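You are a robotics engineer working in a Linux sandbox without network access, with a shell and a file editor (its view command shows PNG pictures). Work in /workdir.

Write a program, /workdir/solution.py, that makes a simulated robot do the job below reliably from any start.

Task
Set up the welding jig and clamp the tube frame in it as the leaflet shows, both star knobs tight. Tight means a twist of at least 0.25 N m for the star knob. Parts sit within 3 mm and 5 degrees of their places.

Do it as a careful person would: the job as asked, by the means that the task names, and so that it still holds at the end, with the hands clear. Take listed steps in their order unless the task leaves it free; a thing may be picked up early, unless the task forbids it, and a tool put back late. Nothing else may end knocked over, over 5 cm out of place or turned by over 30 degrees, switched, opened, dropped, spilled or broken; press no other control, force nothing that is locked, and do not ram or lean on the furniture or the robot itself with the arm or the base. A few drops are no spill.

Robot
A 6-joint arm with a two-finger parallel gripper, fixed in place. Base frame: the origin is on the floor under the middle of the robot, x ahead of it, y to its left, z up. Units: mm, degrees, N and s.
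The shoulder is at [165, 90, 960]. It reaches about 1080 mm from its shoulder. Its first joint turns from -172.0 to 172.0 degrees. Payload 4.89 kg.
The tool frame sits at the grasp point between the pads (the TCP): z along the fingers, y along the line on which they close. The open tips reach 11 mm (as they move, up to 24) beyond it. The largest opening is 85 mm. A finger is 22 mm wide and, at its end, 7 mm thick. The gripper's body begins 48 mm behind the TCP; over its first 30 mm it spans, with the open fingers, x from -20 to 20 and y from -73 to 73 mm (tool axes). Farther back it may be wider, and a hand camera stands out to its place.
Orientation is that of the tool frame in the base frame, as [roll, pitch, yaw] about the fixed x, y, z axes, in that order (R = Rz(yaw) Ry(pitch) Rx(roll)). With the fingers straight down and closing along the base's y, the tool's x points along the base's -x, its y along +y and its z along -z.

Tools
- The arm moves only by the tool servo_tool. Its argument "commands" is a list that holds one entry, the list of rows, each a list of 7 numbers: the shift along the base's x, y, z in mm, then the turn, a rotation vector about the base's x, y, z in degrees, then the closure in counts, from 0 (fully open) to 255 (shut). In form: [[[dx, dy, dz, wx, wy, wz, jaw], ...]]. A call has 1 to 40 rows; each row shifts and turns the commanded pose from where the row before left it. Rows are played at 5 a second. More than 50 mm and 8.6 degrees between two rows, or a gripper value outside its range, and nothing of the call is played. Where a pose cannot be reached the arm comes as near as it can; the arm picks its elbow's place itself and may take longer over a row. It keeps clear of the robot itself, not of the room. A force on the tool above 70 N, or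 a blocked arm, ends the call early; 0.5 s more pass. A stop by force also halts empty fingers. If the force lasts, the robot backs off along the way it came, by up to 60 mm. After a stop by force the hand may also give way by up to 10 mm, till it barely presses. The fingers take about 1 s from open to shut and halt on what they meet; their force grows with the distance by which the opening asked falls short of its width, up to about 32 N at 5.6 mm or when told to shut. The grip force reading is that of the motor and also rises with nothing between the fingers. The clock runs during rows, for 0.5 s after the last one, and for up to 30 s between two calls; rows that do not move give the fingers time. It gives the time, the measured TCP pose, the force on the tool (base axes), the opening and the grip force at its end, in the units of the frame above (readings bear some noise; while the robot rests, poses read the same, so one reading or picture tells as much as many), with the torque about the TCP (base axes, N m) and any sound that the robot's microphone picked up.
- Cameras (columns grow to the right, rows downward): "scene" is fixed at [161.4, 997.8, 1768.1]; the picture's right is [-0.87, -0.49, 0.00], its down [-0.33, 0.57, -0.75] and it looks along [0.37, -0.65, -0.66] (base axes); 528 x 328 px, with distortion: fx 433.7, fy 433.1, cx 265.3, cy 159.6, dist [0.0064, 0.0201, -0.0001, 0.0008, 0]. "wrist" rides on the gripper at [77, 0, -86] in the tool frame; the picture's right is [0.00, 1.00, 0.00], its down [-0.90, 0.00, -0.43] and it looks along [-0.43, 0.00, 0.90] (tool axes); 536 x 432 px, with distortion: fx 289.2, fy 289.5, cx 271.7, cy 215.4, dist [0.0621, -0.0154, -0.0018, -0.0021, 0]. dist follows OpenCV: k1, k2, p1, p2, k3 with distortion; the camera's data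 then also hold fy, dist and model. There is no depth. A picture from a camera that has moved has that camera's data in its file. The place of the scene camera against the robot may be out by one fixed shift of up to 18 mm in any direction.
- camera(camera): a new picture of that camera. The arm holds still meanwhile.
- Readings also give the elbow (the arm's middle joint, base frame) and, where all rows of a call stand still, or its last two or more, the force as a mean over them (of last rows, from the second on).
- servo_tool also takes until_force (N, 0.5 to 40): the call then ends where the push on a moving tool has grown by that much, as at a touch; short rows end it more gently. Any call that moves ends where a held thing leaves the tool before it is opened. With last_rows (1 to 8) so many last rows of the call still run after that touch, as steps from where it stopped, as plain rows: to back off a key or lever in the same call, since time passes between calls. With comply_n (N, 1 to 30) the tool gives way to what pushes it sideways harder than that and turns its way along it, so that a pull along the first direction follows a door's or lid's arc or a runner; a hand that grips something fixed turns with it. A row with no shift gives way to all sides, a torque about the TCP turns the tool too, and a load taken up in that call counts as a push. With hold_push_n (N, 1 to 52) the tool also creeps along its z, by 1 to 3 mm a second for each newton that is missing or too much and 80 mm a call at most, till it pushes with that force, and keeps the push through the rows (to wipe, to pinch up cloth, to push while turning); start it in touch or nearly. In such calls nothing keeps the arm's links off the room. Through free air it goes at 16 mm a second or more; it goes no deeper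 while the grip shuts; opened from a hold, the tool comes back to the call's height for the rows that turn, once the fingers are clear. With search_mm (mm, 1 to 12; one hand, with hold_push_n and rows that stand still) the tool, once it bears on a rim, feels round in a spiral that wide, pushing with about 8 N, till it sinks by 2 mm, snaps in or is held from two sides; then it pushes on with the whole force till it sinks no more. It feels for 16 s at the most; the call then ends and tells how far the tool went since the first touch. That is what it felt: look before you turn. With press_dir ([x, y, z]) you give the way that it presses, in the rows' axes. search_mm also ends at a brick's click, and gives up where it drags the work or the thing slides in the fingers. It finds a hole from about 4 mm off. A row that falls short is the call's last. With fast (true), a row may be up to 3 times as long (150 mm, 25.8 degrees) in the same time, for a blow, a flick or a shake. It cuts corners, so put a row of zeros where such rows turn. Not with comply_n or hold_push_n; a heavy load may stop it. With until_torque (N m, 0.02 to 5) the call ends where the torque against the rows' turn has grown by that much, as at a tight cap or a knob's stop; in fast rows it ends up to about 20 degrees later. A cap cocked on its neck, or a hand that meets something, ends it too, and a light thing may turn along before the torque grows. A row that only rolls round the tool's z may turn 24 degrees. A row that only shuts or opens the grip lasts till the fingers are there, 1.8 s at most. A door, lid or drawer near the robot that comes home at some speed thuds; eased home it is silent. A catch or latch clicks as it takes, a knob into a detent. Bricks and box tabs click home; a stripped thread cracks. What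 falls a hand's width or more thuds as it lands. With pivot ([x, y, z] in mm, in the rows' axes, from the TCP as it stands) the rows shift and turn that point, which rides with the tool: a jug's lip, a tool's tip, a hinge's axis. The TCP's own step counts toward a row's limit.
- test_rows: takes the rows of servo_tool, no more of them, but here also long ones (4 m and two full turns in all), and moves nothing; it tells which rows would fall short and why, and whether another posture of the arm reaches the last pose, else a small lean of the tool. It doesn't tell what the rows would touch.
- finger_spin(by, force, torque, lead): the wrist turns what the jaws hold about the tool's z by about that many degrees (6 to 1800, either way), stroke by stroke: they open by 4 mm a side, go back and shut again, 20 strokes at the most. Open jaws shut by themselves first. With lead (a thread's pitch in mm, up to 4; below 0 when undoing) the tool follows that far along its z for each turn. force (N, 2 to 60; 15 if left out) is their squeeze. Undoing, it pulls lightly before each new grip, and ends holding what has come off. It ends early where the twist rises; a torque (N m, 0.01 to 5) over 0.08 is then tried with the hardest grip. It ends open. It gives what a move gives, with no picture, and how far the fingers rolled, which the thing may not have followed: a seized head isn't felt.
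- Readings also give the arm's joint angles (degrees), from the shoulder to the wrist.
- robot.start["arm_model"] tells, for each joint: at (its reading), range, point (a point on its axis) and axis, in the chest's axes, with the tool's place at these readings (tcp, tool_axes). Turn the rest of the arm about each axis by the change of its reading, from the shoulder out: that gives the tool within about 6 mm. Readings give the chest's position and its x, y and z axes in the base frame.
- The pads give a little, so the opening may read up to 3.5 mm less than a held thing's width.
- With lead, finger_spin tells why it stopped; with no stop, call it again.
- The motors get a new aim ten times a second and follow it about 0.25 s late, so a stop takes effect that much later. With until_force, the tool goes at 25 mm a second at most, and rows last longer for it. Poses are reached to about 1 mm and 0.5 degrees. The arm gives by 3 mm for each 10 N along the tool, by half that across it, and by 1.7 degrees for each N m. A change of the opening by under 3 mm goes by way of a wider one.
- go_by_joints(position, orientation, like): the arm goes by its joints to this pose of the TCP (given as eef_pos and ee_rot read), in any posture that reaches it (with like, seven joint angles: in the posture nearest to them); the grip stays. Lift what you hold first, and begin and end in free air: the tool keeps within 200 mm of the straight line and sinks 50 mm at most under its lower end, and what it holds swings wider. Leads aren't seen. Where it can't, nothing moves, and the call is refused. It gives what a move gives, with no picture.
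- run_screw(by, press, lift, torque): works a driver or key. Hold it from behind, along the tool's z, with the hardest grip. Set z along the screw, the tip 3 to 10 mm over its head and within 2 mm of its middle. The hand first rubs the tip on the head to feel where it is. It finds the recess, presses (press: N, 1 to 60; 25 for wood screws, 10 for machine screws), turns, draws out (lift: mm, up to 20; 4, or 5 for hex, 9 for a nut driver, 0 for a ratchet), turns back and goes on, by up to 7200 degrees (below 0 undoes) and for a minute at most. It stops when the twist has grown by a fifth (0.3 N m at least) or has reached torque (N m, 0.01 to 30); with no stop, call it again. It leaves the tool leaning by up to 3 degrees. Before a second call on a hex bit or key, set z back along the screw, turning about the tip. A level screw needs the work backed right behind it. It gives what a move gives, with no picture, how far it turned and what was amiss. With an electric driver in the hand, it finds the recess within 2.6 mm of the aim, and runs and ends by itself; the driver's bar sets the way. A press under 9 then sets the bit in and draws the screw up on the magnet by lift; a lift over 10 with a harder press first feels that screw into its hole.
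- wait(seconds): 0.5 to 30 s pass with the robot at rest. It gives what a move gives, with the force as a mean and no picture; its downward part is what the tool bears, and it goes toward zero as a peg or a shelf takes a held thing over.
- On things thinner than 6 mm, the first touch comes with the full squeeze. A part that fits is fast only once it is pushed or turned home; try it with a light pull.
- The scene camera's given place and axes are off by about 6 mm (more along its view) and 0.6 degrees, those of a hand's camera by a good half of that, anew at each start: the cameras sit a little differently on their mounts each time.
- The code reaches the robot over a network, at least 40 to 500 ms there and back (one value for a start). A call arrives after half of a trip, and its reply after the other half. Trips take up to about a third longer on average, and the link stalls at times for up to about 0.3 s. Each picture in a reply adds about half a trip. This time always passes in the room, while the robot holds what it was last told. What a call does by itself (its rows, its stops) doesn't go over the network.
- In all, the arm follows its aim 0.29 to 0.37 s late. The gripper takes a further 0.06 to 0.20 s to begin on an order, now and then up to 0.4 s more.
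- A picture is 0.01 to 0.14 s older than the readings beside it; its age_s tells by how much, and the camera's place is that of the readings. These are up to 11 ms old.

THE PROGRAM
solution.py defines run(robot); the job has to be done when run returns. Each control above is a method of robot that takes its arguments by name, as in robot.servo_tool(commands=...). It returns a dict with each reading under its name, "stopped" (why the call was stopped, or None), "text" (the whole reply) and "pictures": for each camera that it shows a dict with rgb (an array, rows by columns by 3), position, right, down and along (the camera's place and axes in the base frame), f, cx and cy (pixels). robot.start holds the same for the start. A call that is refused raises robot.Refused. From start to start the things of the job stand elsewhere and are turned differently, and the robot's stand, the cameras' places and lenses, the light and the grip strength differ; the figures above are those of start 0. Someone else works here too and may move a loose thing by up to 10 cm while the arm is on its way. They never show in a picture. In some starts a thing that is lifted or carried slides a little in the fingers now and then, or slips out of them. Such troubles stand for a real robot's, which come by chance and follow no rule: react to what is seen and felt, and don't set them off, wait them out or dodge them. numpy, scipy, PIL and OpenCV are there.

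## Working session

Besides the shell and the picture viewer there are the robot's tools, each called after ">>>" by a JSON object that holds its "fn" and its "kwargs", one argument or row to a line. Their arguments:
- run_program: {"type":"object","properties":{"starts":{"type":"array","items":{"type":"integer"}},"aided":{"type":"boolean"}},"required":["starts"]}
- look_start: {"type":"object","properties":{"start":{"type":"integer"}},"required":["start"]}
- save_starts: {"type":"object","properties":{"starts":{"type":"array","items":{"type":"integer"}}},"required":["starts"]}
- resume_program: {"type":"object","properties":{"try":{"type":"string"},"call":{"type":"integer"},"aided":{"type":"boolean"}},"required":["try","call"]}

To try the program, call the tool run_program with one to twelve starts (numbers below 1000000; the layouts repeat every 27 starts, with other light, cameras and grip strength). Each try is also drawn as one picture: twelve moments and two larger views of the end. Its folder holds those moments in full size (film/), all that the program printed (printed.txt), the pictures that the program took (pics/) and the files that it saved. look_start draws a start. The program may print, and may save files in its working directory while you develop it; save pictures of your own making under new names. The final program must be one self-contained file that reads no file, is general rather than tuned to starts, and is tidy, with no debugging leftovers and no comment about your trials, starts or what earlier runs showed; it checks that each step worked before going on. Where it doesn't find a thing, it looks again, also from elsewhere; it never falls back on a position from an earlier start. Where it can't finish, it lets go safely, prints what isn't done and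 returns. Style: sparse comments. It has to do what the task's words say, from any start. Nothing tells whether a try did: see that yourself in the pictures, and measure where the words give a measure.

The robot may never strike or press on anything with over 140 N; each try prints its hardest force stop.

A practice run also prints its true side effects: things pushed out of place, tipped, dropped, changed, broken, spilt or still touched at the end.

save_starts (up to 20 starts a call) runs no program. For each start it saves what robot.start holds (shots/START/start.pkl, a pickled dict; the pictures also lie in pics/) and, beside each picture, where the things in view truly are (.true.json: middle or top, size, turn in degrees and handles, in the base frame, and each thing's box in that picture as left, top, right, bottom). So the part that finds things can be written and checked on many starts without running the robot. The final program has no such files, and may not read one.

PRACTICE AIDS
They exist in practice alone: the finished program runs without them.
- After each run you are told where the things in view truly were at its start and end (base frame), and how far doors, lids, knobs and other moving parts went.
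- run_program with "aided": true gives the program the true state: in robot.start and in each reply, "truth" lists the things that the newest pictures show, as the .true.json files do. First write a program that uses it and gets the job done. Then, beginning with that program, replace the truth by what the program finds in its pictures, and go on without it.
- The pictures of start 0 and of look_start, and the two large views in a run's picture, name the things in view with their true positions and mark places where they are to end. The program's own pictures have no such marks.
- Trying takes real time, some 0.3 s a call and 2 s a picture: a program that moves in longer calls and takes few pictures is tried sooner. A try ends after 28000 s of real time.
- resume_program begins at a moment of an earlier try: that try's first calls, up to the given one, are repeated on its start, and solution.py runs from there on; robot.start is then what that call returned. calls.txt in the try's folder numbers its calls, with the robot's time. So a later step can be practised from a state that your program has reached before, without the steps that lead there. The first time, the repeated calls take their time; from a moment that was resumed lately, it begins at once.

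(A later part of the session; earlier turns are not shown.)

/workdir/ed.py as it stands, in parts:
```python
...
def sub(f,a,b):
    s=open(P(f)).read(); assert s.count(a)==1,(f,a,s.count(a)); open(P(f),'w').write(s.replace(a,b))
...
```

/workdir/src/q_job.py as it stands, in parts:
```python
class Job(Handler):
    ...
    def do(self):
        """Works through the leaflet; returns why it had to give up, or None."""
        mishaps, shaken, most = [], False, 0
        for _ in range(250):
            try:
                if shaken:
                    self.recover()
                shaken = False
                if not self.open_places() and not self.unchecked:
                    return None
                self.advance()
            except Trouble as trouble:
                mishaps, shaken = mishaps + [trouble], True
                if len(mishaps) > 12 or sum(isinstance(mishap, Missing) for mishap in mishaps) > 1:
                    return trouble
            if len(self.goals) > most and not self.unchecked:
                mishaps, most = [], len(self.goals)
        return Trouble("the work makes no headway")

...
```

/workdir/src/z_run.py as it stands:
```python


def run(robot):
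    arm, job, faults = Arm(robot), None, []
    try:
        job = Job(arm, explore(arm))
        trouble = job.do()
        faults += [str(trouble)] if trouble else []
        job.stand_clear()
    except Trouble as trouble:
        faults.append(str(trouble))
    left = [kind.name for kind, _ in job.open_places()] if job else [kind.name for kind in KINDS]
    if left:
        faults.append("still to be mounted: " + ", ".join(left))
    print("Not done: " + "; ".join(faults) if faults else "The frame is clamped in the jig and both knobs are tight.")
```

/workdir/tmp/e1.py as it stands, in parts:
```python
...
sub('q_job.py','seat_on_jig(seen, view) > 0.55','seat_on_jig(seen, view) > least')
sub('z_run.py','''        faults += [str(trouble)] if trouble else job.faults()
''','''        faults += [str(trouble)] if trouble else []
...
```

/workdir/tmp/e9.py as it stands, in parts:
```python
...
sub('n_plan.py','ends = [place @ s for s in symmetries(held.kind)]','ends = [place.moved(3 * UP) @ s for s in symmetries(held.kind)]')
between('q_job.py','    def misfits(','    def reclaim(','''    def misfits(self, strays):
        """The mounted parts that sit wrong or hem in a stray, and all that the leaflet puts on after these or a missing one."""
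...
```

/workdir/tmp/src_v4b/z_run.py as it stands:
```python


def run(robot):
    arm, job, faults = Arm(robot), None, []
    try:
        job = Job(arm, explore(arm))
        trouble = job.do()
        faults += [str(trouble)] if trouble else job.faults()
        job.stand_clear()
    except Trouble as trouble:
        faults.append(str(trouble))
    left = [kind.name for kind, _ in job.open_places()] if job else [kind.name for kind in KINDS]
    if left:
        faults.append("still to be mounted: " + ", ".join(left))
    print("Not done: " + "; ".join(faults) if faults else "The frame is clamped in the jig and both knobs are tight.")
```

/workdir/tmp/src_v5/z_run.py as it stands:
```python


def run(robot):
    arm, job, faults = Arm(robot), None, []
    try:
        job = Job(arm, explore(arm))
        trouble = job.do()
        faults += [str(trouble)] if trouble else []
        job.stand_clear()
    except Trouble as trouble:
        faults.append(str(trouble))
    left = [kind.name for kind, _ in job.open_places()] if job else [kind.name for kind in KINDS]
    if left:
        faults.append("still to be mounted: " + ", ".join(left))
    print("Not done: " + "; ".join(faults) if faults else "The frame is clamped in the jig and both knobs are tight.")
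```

```bash
cd /workdir && cat src/a_base.py src/m_arm.py
```

```text
"""Sets up the welding jig as its leaflet shows and clamps the tube frame in it."""
import functools
import itertools
from dataclasses import dataclass, field

import cv2
import numpy as np
from scipy import ndimage
from scipy.optimize import least_squares
from scipy.spatial import ConvexHull, cKDTree
from scipy.spatial.transform import Rotation

UP = np.array([0.0, 0.0, 1.0])
TOOL_DOWN = np.diag([-1.0, 1.0, -1.0])
CAMERA_AT = np.array([76.8, 0.0, -86.3])
CAMERA_LEAN = 25.5

# The jig's frame: origin in the middle of the plate's top, x from row A to row E, y from column 7 to column 1.
PITCH = 50.0
HOLE_RADIUS = 8.0
PLATE_HALF = np.array([125.0, 175.0])
PLATE_HEIGHT = 32.0
ROWS = "ABCDE"
STUDS = ("C3", "C5")
THREAD_PITCH = 1.5
WORK_AREA = ((-196.0, 400.0), (-680.0, 680.0))
HOLES = [r + str(c) for r in ROWS for c in range(1, 8) if r + str(c) not in STUDS]


class Trouble(Exception):
    """A step could not be done."""


class Missing(Trouble):
    """A part is nowhere on the bench."""


def unit(v):
    v = np.asarray(v, float)
    return v / np.maximum(np.linalg.norm(v, axis=-1, keepdims=True), 1e-9)


def cross(a, b):
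    return np.array([a[1] * b[2] - a[2] * b[1], a[2] * b[0] - a[0] * b[2], a[0] * b[1] - a[1] * b[0]])


def turn(axis, degrees):
    return Rotation.from_rotvec(unit(axis) * np.radians(degrees)).as_matrix()


def turn_between(a, b):
    """Rotation vector in degrees that takes orientation a to b."""
    return Rotation.from_matrix(b @ a.T).as_rotvec(degrees=True)


def heading(v):
    return np.degrees(np.arctan2(v[1], v[0]))


def wrap(degrees, period=360.0):
    return (degrees + period / 2) % period - period / 2


def level(degrees):
    return np.array([np.cos(np.radians(degrees)), np.sin(np.radians(degrees)), 0.0])


def tool_axes(yaw, lean=0.0):
    """Fingers down, camera facing along yaw; a positive lean swings the fingers that way."""
    return turn(UP, yaw) @ turn([0, 1, 0], -lean) @ TOOL_DOWN


def ring(radius, z=0.0, n=24):
    a = np.arange(n) * 2 * np.pi / n
    return np.c_[radius * np.cos(a), radius * np.sin(a), np.full(n, float(z))]


def box(xs, ys, zs):
    return np.array(list(itertools.product(xs, ys, zs)), float)


def hole_at(name):
    return np.array([(ROWS.index(name[0]) - 2) * PITCH, (4 - int(name[1])) * PITCH, 0.0])


@dataclass
class Pose:
    p: np.ndarray
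    R: np.ndarray = field(default_factory=lambda: np.eye(3))

    def __call__(self, points):
        return np.asarray(points, float) @ self.R.T + self.p

    def __matmul__(self, other):
        return Pose(self(other.p), self.R @ other.R)

    def inverse(self):
        return Pose(-self.R.T @ self.p, self.R.T)

    def moved(self, shift):
        return Pose(self.p + shift, self.R)


CAMERA = Pose(CAMERA_AT, turn([0, 1, 0], -CAMERA_LEAN) @ turn(UP, 90))


def tip_reach(opening):
    """How far the finger tips reach beyond the TCP at this opening."""
    return min(np.sqrt(57.0 ** 2 - (opening / 2 - 5.0) ** 2) - 32.0, 24.0)


def hand_blocks(opening):
    """Convex blocks, in the tool frame, that together cover the fingers and the gripper's body."""
    w, tip = opening / 2, tip_reach(opening)
    blocks = []
    for s in (-1, 1):
        pad = box((-11, 11), (s * w, s * (w + 7)), (tip,))
        root = box((-11, 11), (s * w, s * (w + 14)), (tip - 38,))
        joint = box((-14, 14), (s * (w - 1), s * (w + 31)), (tip - 44, tip - 56))
        knuckle = box((-20, 20), (s * 6, s * 73), (-70, -85))
        blocks += [np.vstack([pad, root]), np.vstack([root, joint]), np.vstack([joint, knuckle])]
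    return blocks + [box((-20, 20), (-32, 32), (-48, -85))]


class View:
    """One picture of the wrist camera, with its pose corrected by the calibrated mount error."""

    def __init__(self, picture, mount, opening):
        self.rgb = np.asarray(picture["rgb"], np.float32)
        self.size = np.array(self.rgb.shape[1::-1])
        self.focal = np.array([picture["f"], picture.get("fy", picture["f"])], float)
        self.centre = np.array([picture["cx"], picture["cy"]], float)
        self.dist = np.array(picture.get("dist", np.zeros(5)), float)
        axes = np.array([picture["right"], picture["down"], picture["along"]], float).T
        self.given = Pose(np.array(picture["position"], float), Rotation.from_matrix(axes).as_matrix())
        self.remount(mount)
        self.tool = self.given @ CAMERA.inverse()
        self.clear = 1 - cv2.dilate(self.draw([self.tool(b) for b in hand_blocks(opening)]), np.ones((7, 7)))

    def remount(self, mount):
        self.pose = self.given @ Pose(mount[:3], Rotation.from_rotvec(mount[3:], degrees=True).as_matrix())

    def project(self, points):
        q = (np.asarray(points, float) - self.pose.p) @ self.pose.R
        xy = q[..., :2] / np.maximum(q[..., 2:], 1.0)
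        x, y = xy[..., 0], xy[..., 1]
        r2 = np.minimum(x * x + y * y, 2.0)
        k1, k2, p1, p2, k3 = self.dist
        gain = 1 + r2 * (k1 + r2 * (k2 + r2 * k3))
        xc, yc = np.clip(x, -1.5, 1.5), np.clip(y, -1.5, 1.5)
        u = x * gain + 2 * p1 * xc * yc + p2 * (r2 + 2 * xc * xc)
        v = y * gain + p1 * (r2 + 2 * yc * yc) + 2 * p2 * xc * yc
        return np.clip(np.stack([u, v], -1) * self.focal + self.centre, -4000, 4000)

    def rays(self, pixels):
        matrix = np.array([[self.focal[0], 0, self.centre[0]], [0, self.focal[1], self.centre[1]], [0, 0, 1]])
        xy = cv2.undistortPoints(np.array(pixels, float).reshape(-1, 1, 2), matrix, self.dist)[:, 0]
        return unit(np.c_[xy, np.ones(len(xy))] @ self.pose.R.T)

    def on_level(self, pixels, z):
        d = self.rays(pixels)
        return self.pose.p + d * ((z - self.pose.p[2]) / np.minimum(d[:, 2], -1e-3))[:, None]

    def sample(self, image, pixels):
        uv = np.asarray(pixels, np.float32)
        grid = uv if uv.ndim == 3 else uv.reshape(-1, 1, 2)
        out = cv2.remap(image, grid[..., 0], grid[..., 1], cv2.INTER_LINEAR, borderMode=cv2.BORDER_CONSTANT)
        return out.reshape(uv.shape[:-1] + image.shape[2:])

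    def sees(self, pixels):
        return self.sample(self.clear.astype(np.float32), pixels) > 0.99

    def frames(self, points):
        """Which of the points fall within the picture."""
        pixels = self.project(points)
        ahead = (points - self.pose.p) @ self.pose.R[:, 2] > 20
        return ahead & np.all((pixels > 0) & (pixels < self.size), -1)

    def slopes(self):
        """The colour gradients along the rows and the columns, against the local brightness."""
        smooth = cv2.GaussianBlur(self.rgb, (0, 0), 1.0)
        scale = 8 * (0.05 * cv2.blur(self.rgb.mean(2), (7, 7))[..., None] + 1.5)
        return [cv2.Sobel(smooth, cv2.CV_32F, *order) / scale for order in ((1, 0), (0, 1))]

    def sight(self):
        """The direction of each pixel's ray."""
        coarse = np.mgrid[0:self.size[1] + 8:8, 0:self.size[0] + 8:8][::-1].transpose(1, 2, 0)
        rays = self.rays(coarse).reshape(coarse.shape[:2] + (3,)).astype(np.float32)
        return self.sample(rays, np.mgrid[0:self.size[1], 0:self.size[0]][::-1].transpose(1, 2, 0) / 8)

    def cover(self, things):
        """Mask of the pixels whose rays meet one of these large things."""
        rays = self.sight[::2, ::2]
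        ends = self.pose.p + 3000 * rays.reshape(-1, 3)
        hit = np.any([thing.hides(self.pose.p, ends) for thing in things], 0).reshape(rays.shape[:2])
        return cv2.resize(hit.astype(np.uint8), tuple(map(int, self.size)), interpolation=cv2.INTER_NEAREST)

    def draw(self, blocks):
        """Mask of the pixels that these convex blocks cover."""
        mask = np.zeros(self.rgb.shape[:2], np.uint8)
        for block in blocks:
            hull = cv2.convexHull(np.round(self.project(block) * 16).astype(np.int32))
            cv2.fillConvexPoly(mask, hull, 1, shift=4)
        return mask

    def edges(self, pixels, normals, reach, image=None, steepest=np.inf):
        """Offset along each normal to the strongest colour step within reach, and that step's strength.

        With steepest at 0, only steps from light to dark count.
        """
        steps = np.arange(-reach - 1.0, reach + 1.01, 0.25)
        lines = pixels[:, None] + normals[:, None] * steps[None, :, None]
        values = self.sample(self.rgb if image is None else image, lines)
        slope = ndimage.gaussian_filter1d(values.reshape(len(pixels), len(steps), -1), 2.5, axis=1, order=1)
        strength = 4 * np.linalg.norm(np.minimum(slope, steepest), axis=2)
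        best = 4 + np.argmax((strength * np.exp(-0.25 * (steps / reach) ** 2))[:, 4:-4], axis=1)
        i = np.arange(len(pixels))
        before, at, after = strength[i, best - 1], strength[i, best], strength[i, best + 1]
        bend = before - 2 * at + after
        offset = steps[best] + 0.25 * np.clip(0.5 * (before - after) / np.minimum(bend, -1e-6), -1, 1)
        good = (best > 4) & (best < len(steps) - 5) & self.sees(lines[:, 0]) & self.sees(lines[:, -1])
        return offset, np.where(good, at, 0.0)


def outward_normals(outline):
    """Unit normals of a closed pixel outline that runs round a convex or star-shaped figure."""
    tangent = np.roll(outline, -1, -2) - np.roll(outline, 1, -2)
    normals = unit(np.stack([tangent[..., 1], -tangent[..., 0]], -1))
    outward = np.sum(normals * (outline - outline.mean(-2, keepdims=True)), (-1, -2), keepdims=True)
    return normals * np.sign(outward)


class Arm:
    """Moves the tool, keeps track of its pose and takes pictures."""

    ROLL_LIMIT = 168.0

    def __init__(self, robot):
        self.robot = robot
        self.mount = np.zeros(6)
        self.bias = np.zeros(3)
        self.jaw = 0.0
        self.note(robot.start)
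        self.aim = self.pose
        model = robot.start["arm_model"]
        base, shoulder, _, elbow, wrist1, wrist2, wrist3 = np.array(model["point"], float)
        side, along = np.array(model["axis"][1], float), np.array(model["tool_axes"][2], float)
        span = lambda v: np.linalg.norm(v - side * (v @ side))
        self.base = base + robot.start["chest position"]
        self.links = span(elbow - shoulder), span(wrist1 - elbow)
        self.side_offset = (wrist2 - base) @ side
        self.hand_length = (model["tcp"] - wrist2) @ along
        self.wrist_length = np.linalg.norm(wrist3 - wrist2 - along * ((wrist3 - wrist2) @ along))

    def note(self, reply):
        self.reply = reply
        self.pose = Pose(np.array(reply["eef_pos"], float) + self.bias,
                         Rotation.from_euler("xyz", reply["ee_rot"], degrees=True).as_matrix())
        self.opening = float(reply["opening"])
        return reply

    def call(self, control, **arguments):
        try:
            return getattr(self.robot, control)(**arguments)
        except self.robot.Refused as refusal:
            raise Trouble(f"the robot refused a call: {refusal}") from refusal

    def wait(self, seconds):
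        self.note(self.call("wait", seconds=seconds))

    def rebase(self, shift):
        """Makes the pose readings agree with the camera's."""
        self.bias = self.bias + shift
        self.pose, self.aim = self.pose.moved(shift), self.aim.moved(shift)

    def wrist(self, p, along):
        """For a tool at p pointing along: the fifth joint's axis, the wrist's place from the shoulder, the side axis."""
        centre = p - self.hand_length * along - self.base
        radius = max(np.hypot(*centre[:2]), self.side_offset + 1)
        side = level(heading(centre) - np.degrees(np.arcsin(self.side_offset / radius)) + 90)
        axis = unit(cross(along, side))
        return axis, centre - self.wrist_length * axis - self.side_offset * side, side

    def joints(self, pose):
        """The middles of the two wrist joints that hang beside the hand at this pose."""
        _, wrist, side = self.wrist(pose.p, pose.R[:, 2])
        return self.base + wrist + np.outer((0, self.side_offset), side)

    def roll(self, pose):
        """The last joint's angle at this pose."""
        axis = self.wrist(pose.p, pose.R[:, 2])[0]
        return np.degrees(np.arctan2(axis @ pose.R[:, 1], -axis @ pose.R[:, 0]))

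    def stretch(self, pose):
        """The share of its full length to which the arm is stretched at this pose."""
        return np.linalg.norm(self.wrist(pose.p, pose.R[:, 2])[1]) / sum(self.links)

    def reaches(self, pose, limit=0.99):
        _, wrist, side = self.wrist(pose.p, pose.R[:, 2])
        outward = cross(side, UP) @ wrist
        return (self.stretch(pose) < limit and outward > 220 and abs(side @ pose.R[:, 2]) < 0.85
                and abs(self.roll(pose)) < self.ROLL_LIMIT)

    def path(self, start, goal, step=45.0, swing=8.0):
        """Poses from start to goal: straight in space, with the last joint turning evenly within its range."""
        rolls = self.roll(start), self.roll(goal)

        def at(t):
            p = start.p + t * (goal.p - start.p)
            along = unit((1 - t) * start.R[:, 2] + t * goal.R[:, 2])
            x = turn(along, rolls[0] + t * (rolls[1] - rolls[0])) @ -self.wrist(p, along)[0]
            return Pose(p, np.c_[x, cross(along, x), along])

        probes = [at(t) for t in np.linspace(0, 1, 9)]
        angle = 8 * max(np.linalg.norm(turn_between(a.R, b.R)) for a, b in zip(probes, probes[1:]))
        count = int(max(np.linalg.norm(goal.p - start.p) / step, angle / swing)) + 1
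        return [at((i + 1) / count) for i in range(count)]

    def play(self, poses, rest=0, **options):
        """Runs through these poses; returns why the arm stopped early, or None."""
        poses = list(poses) + [poses[-1]] * rest
        for first in range(0, len(poses), 40):
            chunk = poses[first:first + 40]
            rows = [np.r_[b.p - a.p, turn_between(a.R, b.R), self.jaw].tolist()
                    for a, b in zip([self.aim] + chunk, chunk)]
            reply = self.note(self.call("servo_tool", commands=[rows], **options))
            if not reply["stopped"] and not options and np.linalg.norm(self.pose.p - chunk[-1].p) > 3:
                self.wait(1.0)
            if reply["stopped"] or np.linalg.norm(self.pose.p - chunk[-1].p) > 6:
                self.aim = self.pose
                return reply["stopped"] or "fell short"
            half_turn = Rotation.from_rotvec(turn_between(chunk[-1].R, self.pose.R) / 2, degrees=True)
            self.aim = Pose((chunk[-1].p + self.pose.p) / 2, half_turn.as_matrix() @ chunk[-1].R)
        return None

    def route(self, goals, step=45.0):
        poses = [self.aim]
        for goal in goals:
            poses += self.path(poses[-1], goal, step)
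        return poses[1:]

    def move(self, *goals, step=45.0, **options):
        return self.play(self.route(goals, step), **options)

    def go(self, *goals, step=45.0):
        """A move through free air, which has to arrive."""
        why = self.move(*goals, step=step)
        if why == "fell short":
            why = self.move(goals[-1], step=step)
        if why:
            raise Trouble(f"the arm stopped on its way: {why}")

    def settle(self, goal, within=0.3):
        """Corrects the small error that a move leaves."""
        for _ in range(4):
            error = goal.p - self.pose.p
            if np.hypot(*error[:2]) < within and abs(error[2]) < 2 and np.linalg.norm(turn_between(goal.R, self.pose.R)) < 0.3:
                break
            self.aim = self.pose
            self.move(goal, rest=1)
        self.aim = self.pose

    def set_opening(self, width):
        self.jaw = float(np.clip((85.2 - width) / 0.337, 0, 255))

    def fingers(self, width):
        """Opens or shuts the fingers with the arm at rest."""
        self.set_opening(width)
        self.note(self.call("servo_tool", commands=[[[0.0] * 6 + [self.jaw]] * 2]))

    def spin(self, degrees, **options):
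        """Turns what the fingers hold along a thread; returns why that ended early, or None."""
        self.note(self.call("finger_spin", by=degrees, lead=float(np.sign(degrees)) * THREAD_PITCH, **options))
        self.aim = self.pose
        return self.reply["stopped"]

    def look(self):
        picture = self.call("camera", camera="wrist")["pictures"]["wrist"]
        return View(picture, self.mount, self.opening)

    def facing(self, point):
        return heading(np.asarray(point) - self.base)


def camera_pose(target, distance, yaw, pitch):
    """Tool pose that puts target a little above the picture's middle, seen at pitch degrees from straight down."""
    axes = tool_axes(yaw, pitch + 10 - CAMERA_LEAN)
    sight = level(yaw) * np.sin(np.radians(pitch)) - UP * np.cos(np.radians(pitch))
    return Pose(target - distance * sight - axes @ CAMERA_AT, axes)
```

```bash
cd /workdir && cat > lint.py <<'EOF'
import ast,sys,builtins,symtable,re,collections
src=open(sys.argv[1]).read(); tree=ast.parse(src)
top=symtable.symtable(src,'s','exec')
glob={s.get_name() for s in top.get_symbols() if s.is_assigned() or s.is_imported() or s.is_namespace()}
def walk(t):
    for s in t.get_symbols():
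        if s.is_global() and s.is_referenced() and s.get_name() not in glob and not hasattr(builtins,s.get_name()): print('UNDEFINED',s.get_name(),t.get_name(),t.get_lineno())
        if t.get_type()=='function' and s.is_local() and not s.is_referenced() and not s.get_name().startswith(('_','.')) and s.get_name()!='self':
            if not any(s.get_name() in [x.get_name() for x in allsyms(c) if x.is_free()] for c in t.get_children()): print('unused local',s.get_name(),t.get_name(),t.get_lineno())
    for c in t.get_children(): walk(c)
def allsyms(t):
    r=list(t.get_symbols())
    for c in t.get_children(): r+=allsyms(c)
    return r
walk(top)
names=collections.Counter(n.id for n in ast.walk(tree) if isinstance(n,ast.Name) and isinstance(n.ctx,ast.Load))
attrs=collections.Counter(n.attr for n in ast.walk(tree) if isinstance(n,ast.Attribute) and isinstance(n.ctx,ast.Load))
for g in sorted(glob):
    if not names[g] and g!='run': print('unused global',g)
defined=set()
for c in ast.walk(tree):
    if isinstance(c,ast.ClassDef):
        for f in c.body:
            n=f.name if isinstance(f,ast.FunctionDef) else f.target.id if isinstance(f,ast.AnnAssign) else f.targets[0].id if isinstance(f,ast.Assign) else None
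            if n: defined.add(n)
            if n and not attrs[n] and not n.startswith('__'): print('unused member',c.name,n)
stored={n.attr for n in ast.walk(tree) if isinstance(n,ast.Attribute) and isinstance(n.ctx,ast.Store)}
for a in stored:
    if not attrs[a]: print('stored, never read',a)
for n in ast.walk(tree):
    if isinstance(n,ast.Attribute) and isinstance(n.value,(ast.Name,ast.Attribute)):
        o=n.value.id if isinstance(n.value,ast.Name) else n.value.attr
        if o in('self','arm','bench','planner','plan','thing','kind','view','job','held') and n.attr not in defined|stored: print('unknown attr',o,n.attr,n.lineno)
for i,l in enumerate(src.split('\n'),1):
    if len(l)>140: print('long',i,len(l))
print('lines',src.count('\n'))
EOF
python build.py && python lint.py solution.py; cat devtail.py
```

```text
unused local smooth slopes 180
unused local scale slopes 180
unused local ends cover 193
unused local reach calibrate 315
unused local pose misfit 322
unused local spacing border 350
unused local lobe star_blocks 394
unused local z places 417
UNDEFINED self top 457
unused local view rims 501
unused local points sharp_edges 613
unused local thing showing 655
unused local top standing_barrels 848
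unused local rim standing_barrels 848
unused local view floors 959
unused local pixel floors 959
unused local thorough observe 973
unused local at path 1131
unused local spins symmetries 1288
unused local without obstacles 1321
unused local pose lambda 1593
unused local spot study 1633
unused local strays misfits 1972
unused local first misfits 1972
lines 2065


import pickle as _pk, time as _time, traceback as _tb, base64 as _b64
class Recorder:
    def __init__(s, robot, n0=0):
        s.r, s.start, s.Refused, s.n, s.calls, s.n0 = robot, robot.start, robot.Refused, n0, [], n0
        s.f = open('log.txt', 'w', buffering=1); s.states = {}; s.notes = []
    def __getattr__(s, name):
        def call(**k):
            r = getattr(s.r, name)(**k); s.n += 1
            s.calls.append((name, k, {a: b for a, b in r.items() if a != 'pictures'}))
            if name == 'camera': s.say('cam')
            else:
                rows = np.array(k['commands'][0]) if 'commands' in k else np.zeros((0, 7))
                o = ' '.join(f'{a}={b}' for a, b in k.items() if a != 'commands')
                s.say(f"{name[:5]} n{len(rows)} d{rows[:, :3].sum(0).round(1).tolist()} j{rows[-1, 6] if len(rows) else 0:.0f} {o} -> t{r['time']:.0f} {r['eef_pos']} {r['ee_rot']} F{r['force']} M{r['moment']} o{r['opening']} {r['stopped'] or ''}"
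                      + (' ' + repr(r['text'][:700]) if name == 'finger_spin' or 'search_mm' in k or 'sound' in r['text'] else ''))
            return r
        return call
    def say(s, *a): print(s.n, *a, file=s.f)
def _pack(t): return t and (t.kind.name, t.pose.p, t.pose.R, t.askew)
def _state(job):
    a, b = job.arm, job.bench
    return dict(mount=a.mount, bias=a.bias, jaw=a.jaw, aim=(a.aim.p, a.aim.R), pose=(a.pose.p, a.pose.R), opening=a.opening, jig=(b.jig.p, b.jig.R), wood=b.wood, rack=_pack(b.rack), leaflet=_pack(b.leaflet),
                loose=[_pack(t) for t in b.loose], mounted=[_pack(t) for t in b.mounted], held=_pack(job.held), width=job.width,
                last_seen={k.name: v for k, v in job.last_seen.items()}, unchecked=[b.mounted.index(t) for t in job.unchecked], unknown=[_pack(t) for t in b.unknown])
def _unpack(t): return t and Thing({k.name: k for k in KINDS + (RACK, LEAFLET)}[t[0]], Pose(np.array(t[1]), np.array(t[2])), askew=len(t) > 3 and t[3])
def _bench(st):
    b = Bench(Pose(*map(np.array, st['jig'])), np.array(st['wood'])); b.rack, b.leaflet = _unpack(st['rack']), _unpack(st['leaflet'])
    if b.rack: b.solids.append(b.rack)
    b.loose, b.mounted = [_unpack(t) for t in st['loose']], [_unpack(t) for t in st['mounted']]
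    return b
def _show(x):
    if isinstance(x, Thing): return f'{x.kind.name}@{x.centre.round(1).tolist()}' + ('' if x.upright else f'ax{x.pose.R[:, 2].round(2).tolist()}') + '~' * x.askew + (f'q{x.quality:.2f}' if x.quality else '')
    if isinstance(x, Pose): return str(x.p.round(1).tolist())
    if isinstance(x, Kind): return x.name
    if isinstance(x, Plan): return f'plan(c{x.cost:.1f} t{np.degrees(np.arccos(min(-x.pick.R[2, 2], 1))):.0f},{np.degrees(np.arccos(min(-x.put.R[2, 2], 1))):.0f} w{x.grip.width:.0f}{"X" * int(x.grip.across[2] > .9)} o{x.open_to_pick:.0f},{x.open_to_leave:.0f})'
    if isinstance(x, View): return 'view'
    if isinstance(x, np.ndarray): return str(x.round(2).tolist())
    if isinstance(x, float): return f'{x:.2f}'
    if isinstance(x, (list, tuple)): return '[' + ', '.join(map(_show, x)) + ']'
    return str(x)[:60]
_REC = None; _JOB = None
def _trace(owner, name):
    f = getattr(owner, name) if owner else globals()[name]
    def g(*a, **k):
        global _JOB
        if owner in (Job, Handler): _JOB = a[0]
        if name in ('advance', 'recover', 'stand_clear'):
            _REC.states.setdefault(_REC.n, _state(a[0]))
            if name != 'advance' or not a[0].unchecked: _dump()
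        if name == 'stand_clear': _REC.say('END', [round(float(max(a[0].errors(t))), 1) for t in a[0].bench.mounted if t.kind.long])
        if name == 'look' and _JOB: _REC.notes.append((_REC.n + 1, _state(_JOB), [x.name for x in _tb.extract_stack() if x.name != 'g'][-4:]))
        if owner in (Job, Handler): _REC.say('>', name, *map(_show, a[1:]))
        try: r = f(*a, **k)
        except Trouble as e: _REC.say('!', name, e); raise
        if r is not None and name != 'look': _REC.say('<', name, _show(r))
        return r
    setattr(owner, name, g) if owner else globals().__setitem__(name, g)
for _c in (Job, Handler):
    for _n in list(vars(_c)):
        if callable(getattr(_c, _n)) and _n not in ('__init__', 'travel', 'overview', 'put', 'holding', 'check_hold', 'over', 'open_places', 'misfits', 'pictures', 'withdraw'): _trace(_c, _n)
_trace(None, 'seat_on_jig')
_INJECT = {}
_travel = Handler.travel
def _drop_travel(self, goal):
    if self.held and self.holding() and _tb.extract_stack()[-3].name == 'g' and _tb.extract_stack()[-2].name == 'insert':
        key = int(abs(sum(_REC.start.get('scene_at') or _REC.r.start['pictures']['scene']['position'])) * 10 + .5)
        rng = _REC.__dict__.setdefault('rng', np.random.default_rng(key + _INJECT.get('seed', 0)))
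        todo = _INJECT.get(key, {}).get(self.held.kind.name, [])
        far = todo.pop(0) if todo else 0
        if far == 'in': _REC.drop_in = True
        elif isinstance(far, tuple):
            shift = (self.bench.jig([far[0], far[1], 0]) - goal(self.held.centre)) * [1, 1, 0]
            pose = self.planner.raised(goal.moved(shift), self.held)
            if len(far) > 2: pose = Pose(pose.p, turn(UP, far[2]) @ pose.R)
            _travel(self, pose); _REC.say('INJECT', self.held.kind.name, far); self.arm.fingers(self.width + 14); self.arm.fingers(0)
            raise Trouble('injected drop')
        elif far:
            way = self.planner.way(goal, self.held); poses = self.arm.route(way[:-1], 20); k = len(self.arm.route(way[:1], 20))
            n = int(np.clip(k + rng.random() * far / 20 if far > 0 else len(poses) + (.25 + .75 * rng.random()) * far / 20, min(k, len(poses) - 1), len(poses) - 1))
            _REC.say('INJECT', self.held.kind.name)
            if n > 30: self.arm.play(poses[:n - 10]); poses, n = poses[n - 10:], 10
            rows = [np.r_[b.p - a.p, turn_between(a.R, b.R), 255 if i < n - 1 else np.clip((85.2 - self.width - 12) / .337, 0, 255)].tolist() for i, (a, b) in enumerate(zip([self.arm.aim] + poses, poses[:n + 2]))]
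            self.arm.note(_REC.servo_tool(commands=[rows[:40]])); self.arm.aim = self.arm.pose; self.arm.fingers(self.width + 12); self.arm.fingers(0)
            raise Trouble('injected drop')
    _travel(self, goal)
Handler.travel = _drop_travel
_lower = Handler.lower
def _drop_lower(self, tool, above, beyond):
    if _REC.__dict__.pop('drop_in', 0):
        self.arm.go(tool.moved((above + 3) * UP), step=10); _REC.say('INJECT', self.held.kind.name, 'in'); self.arm.fingers(self.width + 12); self.arm.go(self.arm.aim.moved(45 * UP)); self.arm.fingers(0)
        raise Trouble('injected drop')
    return _lower(self, tool, above, beyond)
Handler.lower = _drop_lower
_trace(Arm, 'look'); _trace(Bench, 'observe'); _trace(None, 'jig_offset'); _trace(None, 'seat_in_fingers')
def _dump(): _pk.dump(dict(calls=_REC.calls, states=_REC.states, notes=_REC.notes, n0=_REC.n0, start={a: b for a, b in _REC.start.items() if a != 'pictures'}), open('rec.pkl', 'wb'))
_RESUMES = []
_run = run
def run(robot):
    global _REC, explore
    _RESUME = min(_RESUMES, key=lambda r: abs(r['key'] - robot.start['time'])) if _RESUMES and robot.start['time'] > 1 else None
    if _RESUME: print('resume', _RESUME['src'], _RESUME['key'], robot.start['time'])
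    _REC = Recorder(robot, _RESUME['n'] if _RESUME else 0)
    if _RESUME:
        _REC.start = dict(_RESUME['start'])
        def explore(arm):
            st = _RESUME['state']
            arm.mount, arm.bias, arm.jaw, arm.opening = np.array(st['mount']), np.array(st['bias']), st['jaw'], st['opening']
            arm.aim, arm.pose = Pose(*map(np.array, st['aim'])), Pose(*map(np.array, st['pose']))
            return _bench(st)
        init = Job.__init__
        def init2(self, arm, bench):
            init(self, arm, bench); self.held = _unpack(_RESUME['state']['held']); self.width = _RESUME['state'].get('width', 20)
            self.last_seen = {k: np.array(v) for k in KINDS for n, v in _RESUME['state'].get('last_seen', {}).items() if n == k.name}
            self.unchecked = {bench.mounted[i]: 1.5 for i in _RESUME['state'].get('unchecked', [])}
            for t in bench.mounted: self.goals[t] = min(PLACES[t.kind], key=lambda p: np.linalg.norm(bench.jig(p.p) - t.pose.p))
        Job.__init__ = init2
        do = Job.do
        def do2(self):
            try: exec(_RESUME.get('pre', ''), globals(), dict(self=self)); self.recover()
            except Trouble: 
                try: self.recover()
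                except Trouble: pass
            return do(self)
        Job.do = do2
    try: _run(_REC)
    except Exception: print(_tb.format_exc()[-300:]); _REC.say(_tb.format_exc())
    finally: _dump(); print('calls', _REC.n, 'cpu', round(_time.process_time()))
```

```bash
cd /workdir && sed -n 453,461p solution.py && python - <<'EOF'
from ed import *
sub('q_job.py','''            except Trouble as trouble:
                mishaps, shaken''','''            except (Trouble, ValueError) as trouble:
                mishaps, shaken''')
sub('z_run.py','    except Trouble as trouble:','    except (Trouble, ValueError) as trouble:')
EOF
python build.py dev && grep -n "_INJECT = " solution.py && python -c "import solution" && rm -rf tmp/src_v6 && cp -r src tmp/src_v6
```

```text
    def centre(self):
        return self.pose(self.kind.middle)

    @property
    def top(self):
        return self.pose(self.kind.corners)[:, 2].max()

    @property
    def bottom(self):
2129:_INJECT = {}
```

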